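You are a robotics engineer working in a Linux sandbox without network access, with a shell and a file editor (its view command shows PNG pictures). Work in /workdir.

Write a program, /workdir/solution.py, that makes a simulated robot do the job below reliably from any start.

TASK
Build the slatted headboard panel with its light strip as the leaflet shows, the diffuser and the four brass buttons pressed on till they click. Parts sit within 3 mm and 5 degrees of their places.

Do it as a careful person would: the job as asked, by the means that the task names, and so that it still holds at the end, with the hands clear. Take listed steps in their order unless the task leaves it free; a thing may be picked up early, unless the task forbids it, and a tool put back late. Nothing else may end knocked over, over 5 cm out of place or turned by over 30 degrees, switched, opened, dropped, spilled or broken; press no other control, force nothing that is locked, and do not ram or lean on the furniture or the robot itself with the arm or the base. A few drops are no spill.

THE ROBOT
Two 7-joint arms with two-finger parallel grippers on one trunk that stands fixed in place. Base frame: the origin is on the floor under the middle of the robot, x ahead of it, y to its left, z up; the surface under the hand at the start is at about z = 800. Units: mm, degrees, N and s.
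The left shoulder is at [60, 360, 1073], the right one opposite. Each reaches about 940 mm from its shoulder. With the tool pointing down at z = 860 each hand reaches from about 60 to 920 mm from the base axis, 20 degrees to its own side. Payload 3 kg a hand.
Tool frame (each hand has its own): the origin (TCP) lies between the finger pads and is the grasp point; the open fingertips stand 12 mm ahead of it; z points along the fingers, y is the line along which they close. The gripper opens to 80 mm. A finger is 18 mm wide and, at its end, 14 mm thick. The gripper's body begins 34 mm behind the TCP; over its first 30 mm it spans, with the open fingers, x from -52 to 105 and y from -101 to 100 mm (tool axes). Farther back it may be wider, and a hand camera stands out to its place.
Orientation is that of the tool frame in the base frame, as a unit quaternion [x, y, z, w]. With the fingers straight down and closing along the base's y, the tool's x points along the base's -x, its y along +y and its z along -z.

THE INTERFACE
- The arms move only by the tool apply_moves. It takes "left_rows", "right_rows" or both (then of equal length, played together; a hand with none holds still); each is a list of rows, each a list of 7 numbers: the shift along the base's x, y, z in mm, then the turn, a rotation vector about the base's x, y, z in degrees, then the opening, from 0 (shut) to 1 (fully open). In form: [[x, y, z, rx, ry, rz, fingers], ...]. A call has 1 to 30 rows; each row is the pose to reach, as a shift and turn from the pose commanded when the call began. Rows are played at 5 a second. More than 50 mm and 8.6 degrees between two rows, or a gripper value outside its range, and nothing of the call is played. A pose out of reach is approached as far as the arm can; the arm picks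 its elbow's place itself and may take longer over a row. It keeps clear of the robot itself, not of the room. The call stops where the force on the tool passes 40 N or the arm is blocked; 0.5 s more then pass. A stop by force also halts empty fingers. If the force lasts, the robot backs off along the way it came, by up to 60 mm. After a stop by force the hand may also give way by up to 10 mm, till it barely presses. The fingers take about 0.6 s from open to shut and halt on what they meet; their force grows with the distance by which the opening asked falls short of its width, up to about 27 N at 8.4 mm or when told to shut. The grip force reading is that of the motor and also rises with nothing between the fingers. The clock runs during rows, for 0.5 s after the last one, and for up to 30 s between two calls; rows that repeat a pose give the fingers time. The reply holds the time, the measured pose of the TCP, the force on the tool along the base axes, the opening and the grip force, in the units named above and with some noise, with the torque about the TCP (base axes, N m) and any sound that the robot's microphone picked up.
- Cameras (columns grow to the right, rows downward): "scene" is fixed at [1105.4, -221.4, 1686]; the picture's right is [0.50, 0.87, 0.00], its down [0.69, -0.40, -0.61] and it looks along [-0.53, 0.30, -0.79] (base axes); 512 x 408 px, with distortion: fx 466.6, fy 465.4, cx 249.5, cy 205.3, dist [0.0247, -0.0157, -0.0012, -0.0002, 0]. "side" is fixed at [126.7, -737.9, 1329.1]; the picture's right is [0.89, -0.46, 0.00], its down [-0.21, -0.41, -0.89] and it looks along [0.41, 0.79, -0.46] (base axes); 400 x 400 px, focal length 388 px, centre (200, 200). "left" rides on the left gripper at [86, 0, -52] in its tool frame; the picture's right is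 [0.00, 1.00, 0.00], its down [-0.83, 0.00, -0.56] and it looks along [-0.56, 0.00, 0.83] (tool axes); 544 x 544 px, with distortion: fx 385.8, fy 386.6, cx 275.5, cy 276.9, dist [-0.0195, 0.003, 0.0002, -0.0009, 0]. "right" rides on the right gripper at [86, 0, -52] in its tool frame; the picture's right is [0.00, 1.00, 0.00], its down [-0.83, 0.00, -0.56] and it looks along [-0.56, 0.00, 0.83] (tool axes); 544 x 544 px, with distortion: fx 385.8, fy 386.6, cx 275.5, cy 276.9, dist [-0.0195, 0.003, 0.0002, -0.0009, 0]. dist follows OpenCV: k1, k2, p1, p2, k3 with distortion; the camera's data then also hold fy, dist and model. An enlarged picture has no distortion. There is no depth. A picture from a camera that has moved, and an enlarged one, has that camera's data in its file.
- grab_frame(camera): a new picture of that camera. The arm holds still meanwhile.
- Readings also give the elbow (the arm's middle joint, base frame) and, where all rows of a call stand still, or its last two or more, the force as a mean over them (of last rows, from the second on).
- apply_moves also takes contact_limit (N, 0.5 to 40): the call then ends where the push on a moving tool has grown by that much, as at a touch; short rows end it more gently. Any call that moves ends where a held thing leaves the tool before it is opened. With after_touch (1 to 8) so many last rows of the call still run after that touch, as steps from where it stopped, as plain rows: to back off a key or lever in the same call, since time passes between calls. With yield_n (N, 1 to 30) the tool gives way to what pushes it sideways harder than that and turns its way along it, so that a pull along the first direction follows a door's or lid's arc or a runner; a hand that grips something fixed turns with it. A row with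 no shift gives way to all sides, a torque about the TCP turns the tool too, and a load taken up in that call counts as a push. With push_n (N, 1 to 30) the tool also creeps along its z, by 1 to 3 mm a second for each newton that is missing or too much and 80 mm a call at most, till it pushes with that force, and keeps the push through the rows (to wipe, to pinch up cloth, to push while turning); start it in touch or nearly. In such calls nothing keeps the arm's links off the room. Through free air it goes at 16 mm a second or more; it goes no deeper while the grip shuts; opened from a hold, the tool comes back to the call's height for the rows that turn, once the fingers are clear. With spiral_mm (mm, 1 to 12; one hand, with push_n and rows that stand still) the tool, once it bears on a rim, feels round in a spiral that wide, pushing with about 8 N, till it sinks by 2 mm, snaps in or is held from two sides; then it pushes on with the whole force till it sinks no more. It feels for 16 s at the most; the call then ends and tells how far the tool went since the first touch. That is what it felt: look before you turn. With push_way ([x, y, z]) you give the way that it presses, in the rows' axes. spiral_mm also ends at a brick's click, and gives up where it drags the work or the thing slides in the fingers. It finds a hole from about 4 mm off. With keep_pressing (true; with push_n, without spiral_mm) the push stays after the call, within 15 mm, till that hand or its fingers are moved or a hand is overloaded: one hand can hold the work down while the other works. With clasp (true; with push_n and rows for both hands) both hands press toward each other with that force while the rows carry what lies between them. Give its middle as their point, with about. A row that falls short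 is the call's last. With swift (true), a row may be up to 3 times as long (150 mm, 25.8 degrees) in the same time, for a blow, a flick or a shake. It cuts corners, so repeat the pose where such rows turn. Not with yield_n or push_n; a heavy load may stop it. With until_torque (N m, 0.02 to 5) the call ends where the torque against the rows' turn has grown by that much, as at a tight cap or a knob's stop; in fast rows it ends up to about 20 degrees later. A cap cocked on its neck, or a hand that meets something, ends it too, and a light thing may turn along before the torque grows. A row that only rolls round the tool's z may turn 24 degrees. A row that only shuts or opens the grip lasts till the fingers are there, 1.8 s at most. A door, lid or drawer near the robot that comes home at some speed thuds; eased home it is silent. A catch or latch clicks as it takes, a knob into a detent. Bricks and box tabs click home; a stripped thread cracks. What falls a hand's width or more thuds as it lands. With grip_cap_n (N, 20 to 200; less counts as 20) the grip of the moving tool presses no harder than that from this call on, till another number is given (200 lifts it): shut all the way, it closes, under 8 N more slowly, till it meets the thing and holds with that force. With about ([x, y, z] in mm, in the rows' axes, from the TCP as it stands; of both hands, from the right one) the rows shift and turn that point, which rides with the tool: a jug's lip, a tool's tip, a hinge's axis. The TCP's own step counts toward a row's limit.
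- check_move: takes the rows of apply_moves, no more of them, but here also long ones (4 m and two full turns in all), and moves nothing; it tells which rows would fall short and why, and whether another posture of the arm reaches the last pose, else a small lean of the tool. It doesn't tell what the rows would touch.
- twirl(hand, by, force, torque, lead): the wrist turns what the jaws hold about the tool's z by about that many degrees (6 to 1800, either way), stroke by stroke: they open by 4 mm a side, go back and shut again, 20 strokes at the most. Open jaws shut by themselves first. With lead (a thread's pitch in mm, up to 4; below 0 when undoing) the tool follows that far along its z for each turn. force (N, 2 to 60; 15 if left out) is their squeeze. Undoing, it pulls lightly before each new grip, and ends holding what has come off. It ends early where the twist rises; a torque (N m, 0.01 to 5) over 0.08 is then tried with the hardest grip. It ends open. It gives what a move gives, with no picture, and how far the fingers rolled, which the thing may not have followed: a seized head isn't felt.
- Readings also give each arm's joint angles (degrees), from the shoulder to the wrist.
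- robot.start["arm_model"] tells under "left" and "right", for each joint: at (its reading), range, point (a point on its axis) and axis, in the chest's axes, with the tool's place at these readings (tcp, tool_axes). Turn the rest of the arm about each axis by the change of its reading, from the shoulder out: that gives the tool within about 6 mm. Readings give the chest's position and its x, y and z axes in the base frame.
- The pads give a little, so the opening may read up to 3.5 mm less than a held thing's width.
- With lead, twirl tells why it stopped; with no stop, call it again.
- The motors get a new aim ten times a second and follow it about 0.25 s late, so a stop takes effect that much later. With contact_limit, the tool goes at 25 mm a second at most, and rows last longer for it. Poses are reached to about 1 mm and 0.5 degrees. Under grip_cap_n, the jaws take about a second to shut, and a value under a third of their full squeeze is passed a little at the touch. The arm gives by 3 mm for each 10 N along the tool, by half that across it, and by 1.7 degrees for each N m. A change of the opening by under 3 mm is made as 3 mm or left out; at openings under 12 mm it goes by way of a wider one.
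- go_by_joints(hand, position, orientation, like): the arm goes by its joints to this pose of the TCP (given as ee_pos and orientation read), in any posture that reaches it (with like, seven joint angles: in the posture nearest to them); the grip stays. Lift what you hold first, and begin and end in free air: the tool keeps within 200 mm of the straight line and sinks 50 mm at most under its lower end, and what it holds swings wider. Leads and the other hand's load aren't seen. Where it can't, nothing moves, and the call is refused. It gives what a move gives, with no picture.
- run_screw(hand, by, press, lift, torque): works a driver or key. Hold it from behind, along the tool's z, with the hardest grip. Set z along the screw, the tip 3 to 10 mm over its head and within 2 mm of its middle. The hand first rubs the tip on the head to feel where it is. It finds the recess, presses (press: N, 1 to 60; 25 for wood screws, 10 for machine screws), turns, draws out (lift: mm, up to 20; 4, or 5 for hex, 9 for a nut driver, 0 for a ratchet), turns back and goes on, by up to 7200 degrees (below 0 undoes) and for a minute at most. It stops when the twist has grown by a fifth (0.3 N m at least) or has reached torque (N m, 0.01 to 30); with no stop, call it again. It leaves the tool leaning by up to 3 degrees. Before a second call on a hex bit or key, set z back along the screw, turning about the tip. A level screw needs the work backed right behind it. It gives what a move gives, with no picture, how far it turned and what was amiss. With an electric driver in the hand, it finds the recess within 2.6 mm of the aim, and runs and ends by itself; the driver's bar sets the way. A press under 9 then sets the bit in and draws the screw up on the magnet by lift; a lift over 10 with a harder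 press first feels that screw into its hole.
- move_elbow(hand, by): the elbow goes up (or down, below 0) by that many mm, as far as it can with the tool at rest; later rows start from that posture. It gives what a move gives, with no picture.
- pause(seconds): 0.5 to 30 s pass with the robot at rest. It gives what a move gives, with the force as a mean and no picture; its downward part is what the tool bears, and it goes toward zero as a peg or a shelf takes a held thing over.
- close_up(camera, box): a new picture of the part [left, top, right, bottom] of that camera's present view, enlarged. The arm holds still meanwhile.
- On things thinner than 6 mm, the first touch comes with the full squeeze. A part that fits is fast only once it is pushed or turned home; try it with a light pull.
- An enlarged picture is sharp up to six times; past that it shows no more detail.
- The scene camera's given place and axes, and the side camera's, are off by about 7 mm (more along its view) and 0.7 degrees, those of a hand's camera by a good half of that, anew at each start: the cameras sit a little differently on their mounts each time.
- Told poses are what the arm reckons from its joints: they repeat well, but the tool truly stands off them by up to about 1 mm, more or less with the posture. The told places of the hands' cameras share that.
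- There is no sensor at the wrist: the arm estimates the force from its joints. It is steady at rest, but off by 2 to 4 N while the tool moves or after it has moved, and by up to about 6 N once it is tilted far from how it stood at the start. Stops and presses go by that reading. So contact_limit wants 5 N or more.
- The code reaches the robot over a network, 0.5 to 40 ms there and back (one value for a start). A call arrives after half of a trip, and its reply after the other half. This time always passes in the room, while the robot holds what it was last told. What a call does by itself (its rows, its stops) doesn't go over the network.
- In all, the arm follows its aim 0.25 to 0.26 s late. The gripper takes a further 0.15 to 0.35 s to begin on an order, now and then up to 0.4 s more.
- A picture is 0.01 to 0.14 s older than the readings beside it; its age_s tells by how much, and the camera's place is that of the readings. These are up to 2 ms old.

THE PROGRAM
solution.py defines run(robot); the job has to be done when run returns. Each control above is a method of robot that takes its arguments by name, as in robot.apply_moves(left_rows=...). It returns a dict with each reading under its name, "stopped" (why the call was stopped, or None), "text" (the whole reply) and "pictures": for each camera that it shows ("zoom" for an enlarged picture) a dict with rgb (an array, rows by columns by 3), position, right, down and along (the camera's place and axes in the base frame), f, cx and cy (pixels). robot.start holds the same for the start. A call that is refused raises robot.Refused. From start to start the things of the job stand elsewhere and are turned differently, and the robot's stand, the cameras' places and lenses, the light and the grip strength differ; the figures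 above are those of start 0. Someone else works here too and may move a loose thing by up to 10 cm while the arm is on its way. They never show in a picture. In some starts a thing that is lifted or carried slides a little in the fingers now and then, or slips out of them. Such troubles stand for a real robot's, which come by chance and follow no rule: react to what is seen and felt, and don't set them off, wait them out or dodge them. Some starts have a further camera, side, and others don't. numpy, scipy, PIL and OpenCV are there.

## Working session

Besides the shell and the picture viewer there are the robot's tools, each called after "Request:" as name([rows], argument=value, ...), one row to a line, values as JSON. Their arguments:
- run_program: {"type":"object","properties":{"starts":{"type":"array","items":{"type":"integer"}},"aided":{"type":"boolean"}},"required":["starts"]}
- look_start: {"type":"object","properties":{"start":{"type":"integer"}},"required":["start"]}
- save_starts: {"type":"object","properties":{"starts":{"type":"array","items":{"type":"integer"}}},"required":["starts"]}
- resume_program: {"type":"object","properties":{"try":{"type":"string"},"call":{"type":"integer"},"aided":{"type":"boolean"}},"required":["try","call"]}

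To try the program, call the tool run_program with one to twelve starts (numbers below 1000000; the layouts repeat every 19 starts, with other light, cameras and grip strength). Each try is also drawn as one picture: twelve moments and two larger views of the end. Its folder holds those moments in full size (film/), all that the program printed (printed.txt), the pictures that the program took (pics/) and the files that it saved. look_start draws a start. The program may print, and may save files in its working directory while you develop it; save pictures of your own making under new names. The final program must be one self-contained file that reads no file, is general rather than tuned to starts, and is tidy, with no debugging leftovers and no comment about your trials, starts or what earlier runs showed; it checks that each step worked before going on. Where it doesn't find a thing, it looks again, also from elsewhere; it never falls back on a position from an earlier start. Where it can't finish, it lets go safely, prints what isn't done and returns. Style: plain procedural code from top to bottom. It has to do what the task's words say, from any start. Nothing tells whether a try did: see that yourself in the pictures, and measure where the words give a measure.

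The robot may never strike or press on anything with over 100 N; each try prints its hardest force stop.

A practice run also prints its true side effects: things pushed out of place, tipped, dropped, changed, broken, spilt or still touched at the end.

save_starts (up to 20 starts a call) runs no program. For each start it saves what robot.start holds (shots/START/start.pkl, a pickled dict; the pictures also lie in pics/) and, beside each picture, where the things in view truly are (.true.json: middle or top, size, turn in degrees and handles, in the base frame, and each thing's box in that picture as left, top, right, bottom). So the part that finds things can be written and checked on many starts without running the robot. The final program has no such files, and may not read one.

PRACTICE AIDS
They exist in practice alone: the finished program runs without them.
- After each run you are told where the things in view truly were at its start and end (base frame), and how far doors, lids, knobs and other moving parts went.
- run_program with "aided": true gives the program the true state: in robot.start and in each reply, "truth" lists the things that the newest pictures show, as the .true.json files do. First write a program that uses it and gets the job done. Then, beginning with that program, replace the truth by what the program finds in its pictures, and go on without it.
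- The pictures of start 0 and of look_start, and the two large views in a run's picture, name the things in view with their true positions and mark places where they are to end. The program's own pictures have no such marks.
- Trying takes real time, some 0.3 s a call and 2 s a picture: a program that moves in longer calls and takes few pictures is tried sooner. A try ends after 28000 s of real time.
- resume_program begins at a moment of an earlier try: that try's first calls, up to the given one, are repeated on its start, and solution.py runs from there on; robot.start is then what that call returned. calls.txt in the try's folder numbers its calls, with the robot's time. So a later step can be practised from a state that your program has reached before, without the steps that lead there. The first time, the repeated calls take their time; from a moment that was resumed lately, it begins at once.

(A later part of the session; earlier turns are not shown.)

Request:
run_program(starts=[41])

```text
start 41: the program ran to its end; ended at 461 s after 233 calls; force stops 0; side effects: none; picture: runs/012_start41/film.png
truly, at the start (base frame, mm): notched batten middle [452.0, -70.0, 822.0], turned 0.0 degrees; oak capping rail middle [452.0, -180.0, 831.0], turned 0.0 degrees; notched batten middle [452.0, -123.0, 822.0], turned 0.0 degrees; oak capping rail middle [452.0, -242.0, 831.0], turned 0.0 degrees; walnut slat middle [322.0, 405.0, 825.0], turned 0.0 degrees; oak slat middle [373.0, 405.0, 825.0], turned 0.0 degrees; oak slat middle [424.0, 405.0, 825.0], turned 0.0 degrees; oak slat middle [475.0, 405.0, 825.0], turned 0.0 degrees; walnut slat middle [526.0, 405.0, 825.0], turned 0.0 degrees; oak slat middle [577.0, 405.0, 825.0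], turned 0.0 degrees; aluminium light channel middle [390.0, 579.0, 821.0], turned 68.0 degrees; light strip middle [322.0, 218.0, 817.0], turned 0.0 degrees; opal diffuser middle [322.0, 42.0, 816.0], turned 0.0 degrees; brass cover button middle [519.0, -295.0, 819.0], turned 117.0 degrees; brass cover button middle [393.0, -356.0, 807.0], turned 53.0 degrees; brass cover button middle [556.0, -287.0, 819.0], turned 44.0 degrees
truly, at the end (base frame, mm): notched batten middle [525.0, 131.0, 834.0], turned -90.0 degrees; oak capping rail middle [452.0, -180.0, 831.0], turned 0.0 degrees; notched batten middle [435.0, 131.0, 834.0], turned 90.0 degrees; oak capping rail middle [452.0, -242.0, 831.0], turned 0.0 degrees; walnut slat middle [322.0, 405.0, 825.0], turned 0.0 degrees; oak slat middle [373.0, 405.0, 825.0], turned 0.0 degrees; oak slat middle [480.0, 95.0, 842.0], turned 90.0 degrees; oak slat middle [480.0, 23.0, 842.0], turned -90.0 degrees; walnut slat middle [526.0, 405.0, 825.0], turned 0.0 degrees; oak slat middle [577.0, 405.0, 825.0], turned 0.0 degrees; aluminium light channel middle [480.0, 132.0, 838.0], turned 90.0 degrees; light strip middle [480.0, 132.0, 847.0], turned 90.0 degrees; opal diffuser middle [480.0, 132.0, 852.0], turned 90.0 degrees; brass cover button middle [519.0, -295.0, 819.0], turned 117.0 degrees; brass cover button middle [393.0, -356.0, 807.0], turned 53.0 degrees; brass cover button middle [556.0, -287.0, 819.0], turned 44.0 degrees
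```

```bash
cd /workdir; ls runs/012_start41 | tr '\n' ' ' | cut -c1-600; echo; grep -v '\] scan' runs/012_start41/log.txt | cut -c1-420
```

```text
calls.txt check_0064.pkl check_0122.pkl check_0142.pkl check_0165.pkl check_0190.pkl check_0210.pkl check_0233.pkl film film.png hover_0055.pkl hover_0114.pkl hover_0134.pkl hover_0155.pkl hover_0178.pkl hover_0202.pkl hover_0225.pkl joints.txt log.txt pics printed.txt solution.py state_00.z state_01.z state_02.z state_03.z state_04.z state_05.z state_06.z state_07.z view_0005.pkl view_0007.pkl view_0009.pkl view_0011.pkl view_0013.pkl view_0015.pkl view_0017.pkl view_0019.pkl view_0021.pkl view_0023.pkl view_0026.pkl view_0028.pkl view_0030.pkl view_0032.pkl view_0034.pkl view_0036.pkl view_0

[5] leaflet [166.21  17.64 -24.  ]
[15] calibrated left 5 [ 3.27 -1.3  -0.53 -0.28 -0.09 -0.3   0.96  1.54 -0.21 -0.01 -0.01  0.27] 0.2
[19] drill [184.88 381.05 184.06]
[34] calibrated right 5 [-2.23 -4.13  5.04  0.12 -0.01 -0.04  0.38  1.69 -0.15 -0.01  0.01  0.54] 0.15
[43] leaflet [166.62  16.26 -24.  ]
[43] ==== step 0 batten cpu 72
[47] inspect batten [ -27.5 -200.3   -1.3] yaw 0.0 tilt 0.3 clarity 0.76
[49] pick batten left cost 4.23 play 9 hold [-18.   0.   5.] pitch 0.0 fix [0.27 0.5  0.16] 0.27 support 0.76 301
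[52]   gap 21.8
[55]   hold change [-0.28  0.02  0.28] [ 0.05 -0.02 -0.07] merit 0.67 9
[57]   hover miss [0.33 0.09]
[58]   lowered [0.73 0.3  0.96] [1.2, 0.8, 4.1] False
[64]   seated batten [0.4  0.11 0.8 ] [ 0.07 -0.53 -0.04] 0.68
[64] ==== step 1 batten cpu 80
[68] inspect batten [ -27.2 -253.2   -1.5] yaw 0.1 tilt 0.2 clarity 0.80
[70] pick batten left cost 14.96 play 9 hold [ 0.  0. 15.] pitch 0.0 fix [0.01 0.31 0.23] 0.23 support 0.76 333
[73]   gap 0.0
[79] inspect batten [ -27.2 -253.    -1.3] yaw 0.0 tilt 0.2 clarity 0.78
[81] pick batten left cost 13.98 play 9 hold [ 0.  0. 15.] pitch 0.0 fix [-0.38  0.01 -0.01] 0.22 support 0.68 334
[84]   gap 0.0
[90] inspect batten [ -27.3 -253.2   -1.1] yaw -0.0 tilt 0.2 clarity 0.78
[92] pick batten left cost 43.12 play 9 hold [-18.  -0.  13.] pitch 0.0 fix [-0.28  0.62 -0.26] 0.12 support 0.72 336
[95]   gap 21.4
[96] SHORT left [ -10. -253.   57.] 1.1 0.3 stopped in row 4 (left hand): the held thing left the tool; the commanded pose is now the measured one [7.8, 39.2, 46.4, 106.8, -37.2, 50.0, -107.3] 129.24
[96] LOST batten [ -27.48 -252.71   42.92] 0.0
[106] inspect batten [ -26.4 -253.1   -0.9] yaw -0.3 tilt 0.3 clarity 0.77
[108] pick batten left cost 41.27 play 9 hold [-18.  -0.  13.] pitch 0.0 fix [-0.02  0.18 -0.13] 0.36 support 0.73 334
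[111]   gap 21.4
[114]   hold change [0.49 0.1  1.47] [0.01 0.02 0.03] merit 0.76 9
[115]   hover miss [-0.14 -0.09]
[116]   lowered [-0.11  0.05  1.23] [-0.9, 0.8, 5.3] False
[122]   seated batten [ 0.14 -0.24  0.49] [-0.   -0.79 -0.05] 0.7
[122] ==== step 2 channel cpu 113
[126] inspect channel [-91.6 448.9  -1.9] yaw 158.2 tilt 1.1 clarity 0.72
[128] pick channel left cost 2.01 play 16 hold [-8.  0.  9.] pitch 0.0 fix [-0.06 -0.3  -0.19] 0.48 support 0.93 179
[131]   gap 19.4
[134]   hold change [-0.56 -0.41  0.13] [ 0.25 -0.39 -0.03] merit 0.83 1.2
[135]   hover miss [-0.18  0.28]
[136]   lowered [0.12 0.34 0.29] [0.4, -1.2, -0.1] True
[142]   seated channel [-0.48  0.36  0.07] [ 1.43 -0.33 -0.16] 0.81
[142] ==== step 3 strip cpu 119
[146] inspect strip [-158.3   87.6   -5.2] yaw 90.0 tilt 1.1 clarity 0.97
[149] pick strip right cost 9.69 play 16 hold [-15.    0.   12.8] pitch 0.0 fix [-0.1  -0.99 -0.01] 0.21 support 0.94 130
[152]   gap 10.9
[155]   hold change [-0.22 -0.82 -1.82] [0.02 2.69 0.09] merit 0.87 1.2
[158]   hover miss [-0.21  0.35]
[159]   lowered [0.7  0.06 0.51] [-0.2, -1.5, 5.2] False
[165]   seated strip [ 0.49 -0.21 -0.35] [ 3.29 -0.12 -0.08] 0.95
[165] ==== step 4 diffuser cpu 121
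[169] inspect diffuser [-158.   -87.9   -7.3] yaw 90.0 tilt 0.0 clarity 0.84
[172] pick diffuser left cost 7.33 play 16 hold [-8.  -0.   9.5] pitch 0.0 fix [-0.64 -0.19  0.37] 0.19 support 0.99 76
[175]   gap 19.4
[178]   hold change [-0.09 -0.33 -0.32] [-0.18 -0.04  0.04] merit 0.92 1.2
[179]   hover miss [0.08 0.02]
[180]   lowered [0.5  0.46 0.51] [0.2, -0.3, 4.1] False
[185]   SOUND ['heard: snap']
[185]   press 16 0.01 [-0.5, 0.3, 0.2]
[190]   seated diffuser [ 0.26 -0.48  0.08] [ 0.55 -0.03  0.15] 0.96
[190] ==== step 5 oak slat cpu 122
[194] inspect oak slat [ -5.8 275.3   2.1] yaw 89.9 tilt 1.1 clarity 0.79
[196] pick oak slat left cost 1.61 play 16 hold [-8.   0.  13.5] pitch 0.0 fix [ 0.62  0.09 -0.35] 0.14 support 0.91 75
[199]   gap 19.4
[202]   hold change [-0.26  0.56  0.12] [ 0.1   0.25 -0.1 ] merit 0.83 1.2
[203]   hover miss [-0.15  0.17]
[204]   lowered [ 0.24  0.37 -0.58] [0.4, -0.7, 0.1] False
[210]   seated oak slat [-0.13  0.06 -0.16] [-2.07  0.04 -0.32] 0.91
[210] ==== step 6 oak slat cpu 129
[212] UNWIND left [-19.6, 8.9, 58.5, 128.4, -10.7, 47.6, -33.2] [31.1, 4.7, 7.2, 128.5, -1.4, 47.0, -39.6] (np.float64(0.5844808455632098), np.float64(0.28102039536001594))
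[217] inspect oak slat [-57. 275.   2.] yaw 89.9 tilt 1.3 clarity 0.79
[219] pick oak slat left cost 2.31 play 16 hold [-8.   0.  13.5] pitch 0.0 fix [-0.7  -0.26  0.14] 0.32 support 0.93 76
[222]   gap 19.4
[225]   hold change [ 0.14 -0.14 -0.07] [ 0.06 -0.31  0.01] merit 0.8 1.2
[226]   hover miss [-0.13  0.24]
[227]   lowered [ 0.57 -0.04 -0.28] [-1.3, 0.0, 2.4] False
[233]   seated oak slat [0.37 1.34 0.08] [ 0.1  -0.01 -0.04] 0.84
[233] ==== step 7 oak slat cpu 135
```

```bash
cd /workdir; ls -l --time-style=full-iso runs/012_start41/state_* runs/012_start41/film.png runs/012_start41/solution.py | awk '{print $7,$9}'; awk '{print $1,$2}' runs/012_start41/calls.txt | awk 'NR%20==0' | tr '\n' ';'; echo; awk 'NR%3==0' runs/012_start41/joints.txt | tr '\n' ';'
```

```text
00:00:00.000000000 runs/012_start41/film.png
16:49:51.261492280 runs/012_start41/solution.py
16:54:51.531735524 runs/012_start41/state_00.z
16:57:09.255740557 runs/012_start41/state_01.z
17:01:40.575750474 runs/012_start41/state_02.z
17:02:48.103752942 runs/012_start41/state_03.z
17:04:01.695755632 runs/012_start41/state_04.z
17:05:31.307758907 runs/012_start41/state_05.z
17:06:18.163760619 runs/012_start41/state_06.z
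17:07:10.511762533 runs/012_start41/state_07.z
20 30.4;40 108.4;60 164.9;80 202.6;100 236.8;120 279.7;140 312.6;160 344.6;180 377.4;200 409.5;220 442.7;
3 right -13 -35 -26 132 -15 80 -12 330 -640 1180;8 left 24 -14 0 135 -4 61 -69 3 56 243;14 left 8 7 10 98 -1 98 1 67 72 307;20 left -4 -20 -9 123 4 87 37 -13 310 352;25 right 17 17 40 101 -9 67 76 -54 15 243;31 right 19 24 29 79 -10 94 6 47 -77 306;37 right -5 -22 21 122 14 88 28 -39 -326 351;42 left 20 -30 11 131 -2 88 -40 -107 48 352;48 left 28 23 21 122 -14 37 58 -46 -200 42;52 left 29 28 19 122 -16 32 60 -45 -200 4;56 left 2 17 22 135 -11 30 -58 46 18 32;59 left 3 19 20 135 -13 28 -56 46 18 16;63 left -6 -16 36 133 11 60 37 -20 -16 245;69 left 23 31 29 110 -22 44 65 -28 -253 51;73 left 25 35 27 110 -24 40 66 -28 -253 14;76 left 14 -1 42 111 2 71 39 -115 -228 303;82 left 15 36 38 110 -32 44 -109 -28 -253 33;85 left 16 38 36 110 -33 43 -108 -27 -253 14;89 left 14 -1 42 111 2 72 39 -115 -229 302;94 left 10 44 43 106 -41 47 -105 -10 -253 11;97 left 8 39 46 107 -37 50 -107 -10 -253 56;101 left 24 20 30 96 -2 76 38 -42 -249 227;107 left 21 34 31 107 -24 46 -116 -8 -254 50;111 left 22 38 29 107 -27 42 -114 -8 -254 12;115 left 5 5 24 151 -5 25 -57 -45 18 38;118 left 5 1 24 150 -1 29 -60 -44 18 61;123 left -31 -22 -4 155 -4 49 -34 -115 450 161;129 left -31 1 -4 159 -2 19 -55 -99 451 27;132 left -31 -4 -4 158 -1 24 -56 -99 452 52;136 left -5 14 32 143 -18 26 42 -8 -0 25;139 left -8 -5 37 140 5 44 37 -10 -2 143;145 left -9 -30 36 161 27 58 11 -143 89 126;150 right 37 34 30 111 -26 42 -8 -157 73 27;153 right 36 31 31 111 -24 44 -9 -157 72 52;157 right 11 43 43 100 -33 53 -112 15 -0 47;160 right 11 44 42 100 -34 52 -112 16 -1 39;164 right 33 25 18 103 -9 53 46 2 1 128;170 right -18 -34 -22 133 -13 80 -14 -151 -770 356;174 left 18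 9 29 155 -14 18 -30 -158 -80 3;177 left 1 6 28 143 -5 32 32 -8 0 66;181 left -2 11 30 143 -11 28 37 -8 0 39;184 left -3 10 30 142 -10 31 36 -0 0 53;187 left -3 -7 32 140 6 46 37 -11 -2 157;193 left -24 -19 19 151 10 50 29 -23 260 165;198 left -31 7 24 154 -9 19 91 -6 268 15;201 left -5 18 44 130 -21 38 54 -8 -109 69;205 left -2 24 40 130 -27 34 58 -7 -108 32;209 left -20 9 58 128 -11 48 -33 -2 -98 147;214 left 4 -29 -14 160 -10 51 -30 -79 286 166;220 left 16 -4 -26 163 -4 20 -96 -58 283 35;223 left 15 -10 -25 162 -8 26 -93 -57 282 61;227 left 25 13 8 140 -4 27 36 -7 -36 33;230 left 24 -2 9 137 1 45 40 -10 -37 147;
```

```bash
cd /workdir; ls; wc -l src/*.py; cat build.py; cat dbg.py
```

```text
build.py
d1.py
d2.py
d3.py
dbg.py
lib0.py
lib1.py
lib2.py
m1.py
m2.py
m3.py
m4.py
off.py
pics
runs
shots
solution.py
src
start0
t1.py
t2.py
t3.py
t4.py
t5.py
t6.py
t7.py
t8.py
tools.py
v
x_drill.py
   77 src/a_base.py
  164 src/b_shapes.py
  189 src/c_fit.py
   59 src/d_panel.py
  228 src/e_find.py
   60 src/f_buttons.py
  262 src/g_arm.py
  178 src/h_survey.py
  144 src/i_plan.py
  176 src/j_handle.py
  134 src/k_seat.py
   42 src/z_run.py
 1713 total
"""build.py [final] [stop=N] [resume=RUN:STEP] [extra=FILE] [key=value]"""
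import sys,glob,base64,pickle,zlib
src=''.join(open(f).read() for f in sorted(glob.glob('/workdir/src/[a-z]_*.py')))
opt=dict(a.split('=') for a in sys.argv[1:] if '=' in a)
if 'final' in sys.argv: src=''.join(l for l in src.splitlines(True) if not l.rstrip().endswith('#DBG'))
else:
    O={k:eval(v) for k,v in opt.items() if k not in('resume','extra')}
    if 'resume' in opt:
        run,step=opt['resume'].split(':'); f=glob.glob(f'/workdir/runs/{run}*/state_{int(step):02d}.z')[0]
        b=open(f,'rb').read(); O['state']=base64.b64encode(b).decode(); print('resume',f.split('/')[3],'call',pickle.loads(zlib.decompress(b))[0])
    src+=open('/workdir/dbg.py').read()+'OPT = %r\n'%O
    if 'extra' in opt: src+=open(opt['extra']).read()
open('/workdir/solution.py','w').write(src); compile(src,'solution.py','exec')


# ---- development aids
import pickle, base64, zlib, time
np.set_printoptions(precision=2, suppress=True, linewidth=220)
CALLS = [0]
def dbg(*a):
    line = ' '.join(['[%d]' % CALLS[0]] + [str(round(float(x), 2) if isinstance(x, (float, np.floating)) else x) for x in a])
    open('log.txt', 'a').write(line + '\n')
def dbg_text():
    return [l for l in STATE['reply']['text'].split('\n') if not l.startswith(('left_', 'right_', 'chest', 'time_s'))]
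def dbg_reply(hand, options):
    extra = [l for l in STATE['reply']['text'].split('\n') if 'heard' in l.lower()]
    if extra: dbg('  SOUND', extra)
    open('joints.txt', 'a').write('%d %s %s %s\n' % (CALLS[0], hand, ' '.join('%.0f' % a for a in reading(hand, 'joint angles')), ' '.join('%.0f' % a for a in tool_pose(hand)[:3, 3])))
def dbg_part(tag, p):
    dbg(tag, p['kind'], p['pose'][:3, 3].round(1), 'yaw %.1f tilt %.1f clarity %.2f' % (heading(p['pose'][:, 0]), tilt_of(p['pose']), p['clarity']))
def dbg_parts(tag):
    dbg(tag, ' '.join('%s(%d,%d|%.2f)' % (p['kind'][:3], *p['pose'][:2, 3], p['clarity']) for p in STATE['parts'] if not p['placed']))
def dbg_offset(aim, kind, attempt):
    o = OPT.get('offset', {}).get(kind)
    return aim @ shift(o[0], o[1]) @ turn(z=o[2]) if o and attempt == 0 else aim
def dbg_save(tag, **k):
    open('%s_%04d.pkl' % (tag, CALLS[0]), 'wb').write(pickle.dumps({'parts': STATE['parts'], **k}))
def dbg_hover(view, part, pose):
    dbg_save('hover', part=part, pose=pose, views=[view['call']])
def dbg_check(views, part, seat):
    dbg_save('check', part=part, seat=seat, views=[v['call'] for v in views])
_snap = snap
def snap(hand):
    view = _snap(hand)
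    view['call'] = CALLS[0]
    rgb = STATE['reply']['pictures'][hand]['rgb']
    open('view_%04d.pkl' % CALLS[0], 'wb').write(pickle.dumps({**{k: v for k, v in view.items() if k != 'image'}, 'sum': int(rgb[::7, ::7].sum()), 'tint': STATE['tint']}))
    return view
_survey = survey
def survey():
    return 'state' in OPT or _survey()
class Counting:
    def __init__(s, r): s.r = r; s.start = r.start; s.Refused = r.Refused
    def __getattr__(s, n):
        f = getattr(s.r, n)
        def g(**k):
            CALLS[0] += 1
            return f(**k)
        return g
def dbg_checkpoint(index, end=False):
    d = {k: v for k, v in STATE.items() if k not in ('robot', 'dbg')}
    d['reply'] = {k: v for k, v in d['reply'].items() if k not in ('pictures', 'truth')}
    open('state_%02d.z' % (99 if end else index), 'wb').write(zlib.compress(pickle.dumps((CALLS[0], index, d))))
    dbg('==== step', index, STEPS[index][0] if index < len(STEPS) else 'end', 'cpu %.0f' % time.process_time())
    return index >= OPT.get('stop', 99)
def dbg_resume():
    STATE['robot'] = Counting(STATE['robot'])
    if 'state' not in OPT: return None
    CALLS[0], index, d = pickle.loads(zlib.decompress(base64.b64decode(OPT['state'])))
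    STATE.update(d)
    return index
```

```bash
cd /workdir; cat src/a_base.py src/b_shapes.py src/c_fit.py
```

```text
"""Builds the slatted headboard panel with its light strip.

Lengths are in mm, angles in degrees and poses are 4 x 4 matrices. Once the panel is found,
all poses are given in its frame: origin in the middle of its top face, x away from the robot.
A part's own frame lies in the middle of its bounding box, x along the part and z up.
"""
from contextlib import suppress
from itertools import islice

import cv2
import numpy as np
from scipy.ndimage import gaussian_filter1d, maximum_filter1d
from scipy.spatial.transform import Rotation

HANDS = ('left', 'right')
SIDE = {'left': 1, 'right': -1}
BOARD_LEVEL = -12.0
TABLE_LEVEL = -24.0
SHORT_DOWELS = [(x, y) for x in (-45, 45) for y in (-133, 133)]
TALL_DOWELS = [(x, y) for x in (-93, 93) for y in (-110, 110)]
NOTCH_PITCH = 36.0

STATE = {}


# ---------------------------------------------------------------- poses

def shift(x=0.0, y=0.0, z=0.0):
    pose = np.eye(4)
    pose[:3, 3] = x, y, z
    return pose


def turn(x=0.0, y=0.0, z=0.0):
    """The pose that turns by this rotation vector."""
    pose = np.eye(4)
    pose[:3, :3] = Rotation.from_rotvec([x, y, z], degrees=True).as_matrix()
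    return pose


def twist(values):
    return shift(*values[:3]) @ turn(*values[3:6])


def turn_vector(pose):
    return Rotation.from_matrix(pose[:3, :3]).as_rotvec(degrees=True)


def inverse(pose):
    return np.linalg.inv(pose)


def apply(pose, points):
    return np.asarray(points, float) @ pose[:3, :3].T + pose[:3, 3]


def length(vector):
    return np.linalg.norm(vector, axis=-1)


def heading(vector):
    return np.degrees(np.arctan2(vector[1], vector[0]))


def tilt_of(pose):
    return np.degrees(np.arccos(np.clip(pose[2, 2], -1, 1)))


def apart(a, b):
    """Distance and angle between two poses."""
    return length(a[:3, 3] - b[:3, 3]), length(turn_vector(a @ inverse(b)))


def lattice(*axes):
    return np.stack(np.meshgrid(*axes, indexing='ij'), -1).reshape(-1, len(axes)).astype(float)


# ---------------------------------------------------------------- shapes
# An edge is a list of samples (point, direction); a box is (low corner, high corner).

def line(a, b):
    a, b = np.array(a, float), np.array(b, float)
    span = length(b - a)
    count = int(np.ceil(span / (3 if span < 45 else 6)))
    steps = (np.arange(count)[:, None] + 0.75) / (count + 0.5)
    return np.hstack([a + (b - a) * steps, np.tile((b - a) / span, (count, 1))])


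def outline(corners):
    return [line(a, b) for a, b in zip(corners, corners[1:] + corners[:1])]


def rectangle(x, y, z, middle=0.0):
    return outline([(middle - x, -y, z), (middle + x, -y, z), (middle + x, y, z), (middle - x, y, z)])


def circle(x, y, z, radius, count=12):
    angle = np.arange(count) * 2 * np.pi / count
    cos, sin, zero = np.cos(angle), np.sin(angle), np.zeros(count)
    return np.stack([x + radius * cos, y + radius * sin, z + zero, -sin, cos, zero], 1)


def prism(profile, half):
    """The edges of an (x, z) profile drawn out along y."""
    edges = [line((x, -half, z), (x, half, z)) for x, z in profile]
    for y in (-half, half):
        edges += outline([(x, y, z) for x, z in profile])
    return edges


def box(x0, x1, y0, y1, z0, z1):
    return np.array([[x0, y0, z0], [x1, y1, z1]], float)


def make_shape(size, edges, boxes, posts=()):
    """Posts are upright cylinders (x, y, radius, foot, top), whose outline depends on the view."""
    return {'size': np.array(size, float), 'edges': np.vstack(edges), 'boxes': np.array(boxes), 'posts': posts}


def bridge_shape(height, groove):
    """A slat or the channel: a bar with two notches underneath."""
    top, foot, notch = height / 2, -height / 2, 4 - height / 2
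    underside = [(80, foot), (56.5, foot), (56.5, notch), (33.5, notch), (33.5, foot)]
    edges = prism([(-80, top), (80, top)] + underside + [(-x, z) for x, z in underside[::-1]], 10)
    boxes = [box(a, b, -10, 10, foot, top - groove) for a, b in ((-80, -56.5), (-33.5, 33.5), (56.5, 80))]
    boxes.append(box(-80, 80, -10, 10, notch, top - groove))
    if groove:
        edges += rectangle(65.5, 6.5, top) + rectangle(65.5, 6.5, top - groove)
        boxes += [box(-80, 80, a, a + 3.5, notch, top) for a in (-10, 6.5)]
        boxes += [box(a, a + 14.5, -10, 10, notch, top) for a in (-80, 65.5)]
    return make_shape((160, 20, height), edges, boxes)


def batten_shape():
    profile, boxes, last = [(-147.5, -10), (-147.5, 10)], [box(-147.5, 147.5, -11, 11, -10, 0)], -147.5
    for notch in range(-3, 4):
        a, b = notch * NOTCH_PITCH - 10.5, notch * NOTCH_PITCH + 10.5
        profile += [(a - 1.5 * (notch > -3), 10), (a, 0), (b, 0), (b + 1.5 * (notch < 3), 10)]
        boxes.append(box(last, a, -11, 11, -10, 9))
        last = b
    edges = prism(profile + [(147.5, 10), (147.5, -10)], 11)
    edges += [circle(x, 0, z, 4.5) for x in (-133, 133) for z in (-10, 10)]
    return make_shape((295, 22, 20), edges, boxes + [box(last, 147.5, -11, 11, -10, 10)])


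def rail_shape():
    """The lip points along +y."""
    edges = np.vstack(prism([(-16, -19), (-16, 19), (16, 19), (16, 15), (6, 15), (6, -19)], 150))
    holes = [circle(x, -5, z, 4.5, 16) for x in (-110, 110) for z in (-19, 19)]
    return make_shape((300, 32, 38), [edges[:, [1, 0, 2, 4, 3, 5]]] + holes,
                      [box(-150, 150, -16, 6, -19, 19), box(-150, 150, -16, 16, 15, 19)])


def plain_shape(size, marks):
    x, y, z = np.array(size) / 2
    return make_shape(size, prism([(-x, -z), (-x, z), (x, z), (x, -z)], y) + marks, [box(-x, x, -y, y, -z, z)])


def panel_shape():
    """The frame lies in the middle of the top face."""
    posts = [(x, y, 4, 0, 11) for x, y in SHORT_DOWELS] + [(x, y, 4, 0, 45) for x, y in TALL_DOWELS]
    tips = [circle(x, y, top + 3, 2.4, 8) for x, y, _, _, top in posts]
    boxes = [box(x - 2.8, x + 2.8, y - 2.8, y + 2.8, 0, top) for x, y, _, _, top in posts]
    return make_shape((210, 300, 12), rectangle(105, 150, 0) + tips, boxes + [box(-105, 105, -150, 150, -12, 0)], posts)


def jig_shape():
    """The work board and the four corners that hold the panel, in the panel's frame."""
    corner = (box(75, 116, 150, 161, BOARD_LEVEL, 0), box(105, 116, 120, 161, BOARD_LEVEL, 0))
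    corners = [np.sort(part * [x, y, 1], 0) for part in corner for x in (-1, 1) for y in (-1, 1)]
    return make_shape((340, 900, 12), rectangle(170, 450, BOARD_LEVEL, -40),
                      [box(-210, 130, -450, 450, TABLE_LEVEL, BOARD_LEVEL)] + corners)


def leaflet_shape():
    """The leaning card with its ruled boxes, and its foot plate. The frame lies in the middle of the lower edge."""
    def on_card(y, up):
        return up * 0.5, y, up * 0.866

    edges = outline([on_card(-210, 7), on_card(210, 7), on_card(210, 304), on_card(-210, 304)])
    edges += [line(on_card(-202, up), on_card(202, up)) for up in (14.5, 102, 190, 278)]
    edges += [line(on_card(y, 15), on_card(y, 278)) for y in (-202, 101, 202)]
    steps = [box(up * 0.5 + 1, 160, -210, 210, 0, up * 0.866) for up in range(8, 305, 8)]
    return make_shape((160, 420, 264), edges, steps + [box(4, 200, -210, 210, 0, 3)])


def drill_shape():
    """The nose of the drill that overhangs the bench. The frame lies in the bit's tip, z along the bit."""
    posts = [(0, 0, 3.2, 0, 45), (0, 0, 20, 45, 100), (0, 0, 28, 100, 260)]
    boxes = [box(-0.7 * r, 0.7 * r, -0.7 * r, 0.7 * r, foot, top) for _, _, r, foot, top in posts]
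    rims = [circle(0, 0, 0, 3.2), circle(0, 0, 45, 8.5, 24), circle(0, 0, 92, 20.5, 48), circle(0, 0, 113, 26, 48)]
    return make_shape((56, 56, 260), rims, boxes, posts)


LED_PLACES = (np.arange(8) - 3.5) * 15
SHAPES = {
    'panel': panel_shape(),
    'jig': jig_shape(),
    'leaflet': leaflet_shape(),
    'drill': drill_shape(),
    'batten': batten_shape(),
    'channel': bridge_shape(18, 5),
    'strip': plain_shape((130, 12, 10.6), [edge for x in LED_PLACES for edge in rectangle(3, 3, 5.6, x)]),
    'diffuser': plain_shape((160, 20, 9), rectangle(65.5, 6.5, -4.5)),
    'oak slat': bridge_shape(27, 0),
    'walnut slat': bridge_shape(27, 0),
    'rail': rail_shape(),
    'button': make_shape((18, 18, 15), [circle(0, 0, -7.5, 9, 28)], [box(-8, 8, -8, 8, -7.5, 7.5)]),
}


def post_edges(eye, x, y, radius, foot, top):
    toward = np.arctan2(eye[1] - y, eye[0] - x)
    spread = np.arccos(min(radius / np.hypot(eye[0] - x, eye[1] - y), 1))
    rims = [(x + radius * np.cos(angle), y + radius * np.sin(angle)) for angle in (toward - spread, toward + spread)]
    return [line((*rim, foot), (*rim, top)) for rim in rims]


def button_edges(eye):
    """What this eye sees of a button: the rims of its base, hole and dome, and its outline."""
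    base, shoulder = SHAPES['button']['edges'], circle(0, 0, 3.7, 9, 28)
    outward = base[:, :3] * [1 / 9, 1 / 9, 0]
    side_seen = ((eye - base[:, :3]) * outward).sum(1) > 0
    dome_seen = ((eye - shoulder[:, :3]) * (outward + [0, 0, 1])).sum(1) > 0
    edges = [base[side_seen | (eye[2] < -7.5)], shoulder[side_seen | dome_seen]]
    if np.hypot(*eye[:2]) > 0.2 * length(eye):
        edges += post_edges(eye, 0, 0, 9, -7.5, 3.7)
    if eye[2] < -0.25 * length(eye):
        edges.append(circle(0, 0, -7.5, 4.2, 20))
    axes = np.linalg.svd([eye - [0, 0, -5]])[2][[1, 2, 0]]
    dome = circle(0, 0, 0, 12.5, 40).reshape(-1, 2, 3) @ axes + [[0, 0, -5], [0, 0, 0]]
    return np.vstack(edges + [dome[dome[:, 0, 2] > 4.5].reshape(-1, 6)])


def finger_boxes(gap):
    """Both fingers in the tool frame."""
    steps = ((14, -6, 12), (20, -15, -6), (26, -34, -15))
    one = [box(-9, 9, gap / 2, gap / 2 + thickness, back, front) for thickness, back, front in steps]
    return np.array(one + [np.sort(part * [1, -1, 1], 0) for part in one])


# ---------------------------------------------------------------- fitting shapes to pictures

def make_view(hand, picture, tool, gap):
    told = shift(*picture['position'])
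    left, _, right = np.linalg.svd(np.array([picture['right'], picture['down'], picture['along']]).T)
    told[:3, :3] = left @ right
    told = STATE['frame'][hand] @ told
    image = cv2.GaussianBlur(picture['rgb'].astype(np.float32), (0, 0), 0.7)
    return {'hand': hand, 'told': told, 'eye': told @ STATE['mount'][hand], 'tool': tool, 'gap': gap,
            'image': image, 'faint': 1.5 + 2 * np.median(length(np.diff(image, axis=1))),
            'focal': np.array([picture['f'], picture.get('fy') or picture['f']]),
            'centre': np.array([picture['cx'], picture['cy']]) - 0.5,
            'lens': np.zeros(5) if picture.get('dist') is None else np.array(picture['dist'])}


def pixels(view, points):
    """Where points given in the camera's frame lie in the picture."""
    x, y = (points[..., axis] / np.maximum(points[..., 2], 1) for axis in (0, 1))
    k1, k2, p1, p2, _ = view['lens']
    square = np.minimum(x * x + y * y, 2)
    scale = 1 + k1 * square + k2 * square ** 2
    bent = [x * scale + 2 * p1 * x * y + p2 * (square + 2 * x * x), y * scale + p1 * (square + 2 * y * y) + 2 * p2 * x * y]
    return view['centre'] + view['focal'] * np.stack(bent, -1)


def project(view, points):
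    return pixels(view, apply(inverse(view['eye']), points))


def ground_point(view, point, level):
    """Where the line of sight through the point meets this level."""
    eye = view['eye'][:3, 3]
    return eye + (point - eye) * (level - eye[2]) / (point[..., 2:] - eye[2])


def sample(image, spots):
    flat = spots.reshape(len(spots), -1, 2).astype(np.float32)
    values = cv2.remap(image, flat[..., 0], flat[..., 1], cv2.INTER_LINEAR, borderMode=cv2.BORDER_REPLICATE)
    return values.reshape(spots.shape[:-1] + image.shape[2:])


def behind(points, eye, pose, boxes, grow=-0.15):
    """Which points the boxes hide from the eye."""
    start = apply(inverse(pose), points)[:, None]
    ray = apply(inverse(pose), eye) - start + 1e-9
    a, b = (boxes[:, 0] - grow - start) / ray, (boxes[:, 1] + grow - start) / ray
    return (np.maximum(np.minimum(a, b).max(2), 0) < np.minimum(np.maximum(a, b).min(2), 1)).any(1)


def in_sight(view, points, things=()):
    """Which points are in the picture and hidden neither by the fingers nor by these things."""
    spots, eye = project(view, points), view['eye'][:3, 3]
    seen = (spots.min(1) > 4) & (spots.max(1) < view['image'].shape[0] - 5)
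    seen &= ~behind(points, eye, view['tool'], finger_boxes(view['gap'] + 1), 1)
    for thing in things:
        seen &= ~behind(points, eye, thing['pose'], SHAPES[thing['kind']]['boxes'])
    return seen


def visible_edges(view, kind, pose, others):
    """The samples of a shape's edges that this view shows, in the shape's frame."""
    eye, shape = apply(inverse(pose), view['eye'][:3, 3]), SHAPES[kind]
    if kind == 'button':
        edges = button_edges(eye)
    else:
        edges = np.vstack([shape['edges']] + [edge for post in shape['posts'] for edge in post_edges(eye, *post)])
        others = [{'kind': kind, 'pose': pose}, *others]
    ray = eye - edges[:, :3]
    across = length(np.cross(ray, edges[:, 3:])) > 0.25 * length(ray)
    return edges[across & in_sight(view, apply(pose, edges[:, :3]), others)]


def trace_edges(view, kind, pose, reach, others=()):
    """Samples the picture's contrast across each visible edge, reach mm to either side."""
    edges = visible_edges(view, kind, pose, others)
    if len(edges) < 3:
        return None
    relative = inverse(view['eye']) @ pose
    points = edges[:, :3]
    spots = pixels(view, apply(relative, points))
    along = pixels(view, apply(relative, points + 0.2 * edges[:, 3:])) - spots
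    along /= length(along)[:, None]
    normal = along[:, ::-1] * [-1, 1]
    scale = view['focal'][0] / np.maximum(apply(relative, points)[:, 2], 30)
    half = int(2 * min(max(reach * np.median(scale), 2), 70)) + 4
    steps = np.arange(-half - 1, half + 2) / 2
    grid = (spots[:, None, None] + steps[:, None, None] * normal[:, None, None]
            + np.array([-1.5, 0, 1.5])[:, None] * along[:, None, None])
    colours = sample(view['image'], grid).mean(2)
    contrast = length(colours[:, 2:] - colours[:, :-2])
    crest = (contrast / (maximum_filter1d(contrast, 7, axis=1) + 1e-6)) ** 4
    moved = [pixels(view, apply(relative @ twist(0.01 * step), points)) for step in np.eye(6)]
    slopes = np.stack([((other - spots) * normal).sum(1) / 0.01 for other in moved], 1)
    return {'view': view, 'points': points, 'lengthwise': abs(edges[:, 3]) > 0.99, 'spots': spots, 'normal': normal, 'scale': scale, 'half': half,
            'contrast': contrast, 'ridge': crest * contrast ** 2 / (contrast ** 2 + view['faint'] ** 2), 'slopes': slopes}


def nearest_crests(trace, reach):
    """Offset in pixels, and weight, of the likeliest crest near each edge sample."""
    contrast, half = trace['contrast'], trace['half']
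    steps = np.arange(-half + 1, half) / 2
    peak = (contrast[:, 1:-1] >= contrast[:, 2:]) & (contrast[:, 1:-1] >= contrast[:, :-2])
    width = np.maximum(0.6 * reach * trace['scale'], 1.0)[:, None]
    merit = peak * np.minimum(contrast[:, 1:-1], 20) * np.exp(-0.5 * (steps / width) ** 2)
    rows, best = np.arange(len(merit)), merit.argmax(1)
    before, at, after = (contrast[rows, best + step] for step in range(3))
    offset = steps[best] + 0.25 * (before - after) / np.minimum(before - 2 * at + after, -1e-6)
    return offset, (merit.max(1) > 1.2) * np.minimum(at / 12, 1)


def traces_of(views, kind, pose, reach, others):
    traces = [trace_edges(view, kind, pose, reach, others) for view in views]
    return [trace for trace in traces if trace]


def search_pose(views, kind, pose, spread, others=()):
    """The pose, within about this spread of shifts and turns, whose edges meet most contrast."""
    spread = np.array(spread, float)
    size = SHAPES[kind]['size']
    sweeps = spread * [1, 1, 1, size[1] / 115, size[0] / 170, size[0] / 170]
    traces = traces_of(views, kind, pose, 2.2 * sweeps.max(), others)
    if not traces:
        return pose
    random = np.random.default_rng(0)
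    elite, cover = np.zeros((1, 6)), np.diag(spread ** 2)
    coarseness = min(800 ** (-sweeps.max() / sweeps.sum()), 0.1)
    for stage in range(5 if coarseness > 0.02 else 2):
        tries = elite[random.integers(len(elite), size=800)] + random.multivariate_normal(np.zeros(6), cover, 800)
        tries = np.vstack([elite, tries])
        score = -0.5 * ((tries / (spread + 1e-6)) ** 2).sum(1)
        for trace in traces:
            ridge = gaussian_filter1d(trace['ridge'], max(coarseness * 0.65 ** stage * trace['half'], 1.2), axis=1)
            ridge = np.pad(ridge - ridge.mean(1, keepdims=True), ((0, 0), (1, 1)))
            index = np.clip(2 * trace['slopes'] @ tries.T + trace['half'] + 1.5, 0, ridge.shape[1] - 1).astype(int)
            score += np.take_along_axis(ridge, index, 1).sum(0)
        elite = tries[np.argsort(-score)[:25]]
        cover = 0.3 * np.cov(elite.T) + 0.1 * cover
    return pose @ twist(elite[0])


def polish_pose(views, kind, pose, spread, others=(), reaches=(2, 1.2, 0.8)):
    """Least squares on the nearest crests; the spread says how far the given pose is trusted."""
    firmness, total = 1 / (np.array(spread, float) + 1e-4) ** 2, np.zeros(6)
    for reach in reaches:
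        traces = traces_of(views, kind, pose, reach, others)
        if not traces:
            break
        offset, weight = np.hstack([nearest_crests(trace, reach) for trace in traces])
        slopes = np.vstack([trace['slopes'] for trace in traces])
        noise = np.hstack([np.maximum(0.2 * reach * trace['scale'], 0.4) for trace in traces])
        step = np.zeros(6)
        for _ in range(5):
            trust = weight / (noise ** 2 + (offset - slopes @ step) ** 2) / 4
            step = np.linalg.solve((slopes.T * trust) @ slopes + np.diag(firmness),
                                   slopes.T @ (trust * offset) - firmness * total)
        pose, total = pose @ twist(step), total + step
    return pose


def support(views, kind, pose, others=()):
    """How clearly (0 to 1) the pictures show each visible edge sample, and which samples run lengthwise."""
    values, lengthwise = [np.zeros(0)], [np.zeros(0, bool)]
    for trace in traces_of(views, kind, pose, 1, others):
        slack = int(round(2 * max(0.75, 0.3 * np.median(trace['scale']))))
        values.append(trace['ridge'][:, trace['half'] - slack:trace['half'] + slack + 1].max(1))
        lengthwise.append(trace['lengthwise'])
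    return np.hstack(values), np.hstack(lengthwise)


def clarity(views, kind, pose, others=()):
    """How far the pictures bear out both the long and the short edges of a shape."""
    values, lengthwise = support(views, kind, pose, others)
    return np.sqrt(np.prod([group.sum() / (len(group) + 1) for group in (values[lengthwise], values[~lengthwise])]))


def fit_pose(views, kind, pose, spread, others=()):
    return polish_pose(views, kind, search_pose(views, kind, pose, spread, others), spread, others)


def top_view(view, middle, half, step, others=()):
    """The picture laid onto a level square, rows along x. Also returns the points, and which are in sight."""
    offsets = np.arange(-half, half + step / 2, step)
    points = lattice(middle[0] + offsets, middle[1] + offsets, [middle[2]]).reshape(len(offsets), -1, 3)
    coarse = points[::4, ::4]
    seen = in_sight(view, ground_point(view, coarse.reshape(-1, 3), TABLE_LEVEL), others).reshape(coarse.shape[:2]).astype(np.uint8)
    seen = cv2.resize(cv2.erode(seen, None), points.shape[:2], interpolation=cv2.INTER_NEAREST) > 0
    return sample(view['image'], project(view, points)), points, seen
```

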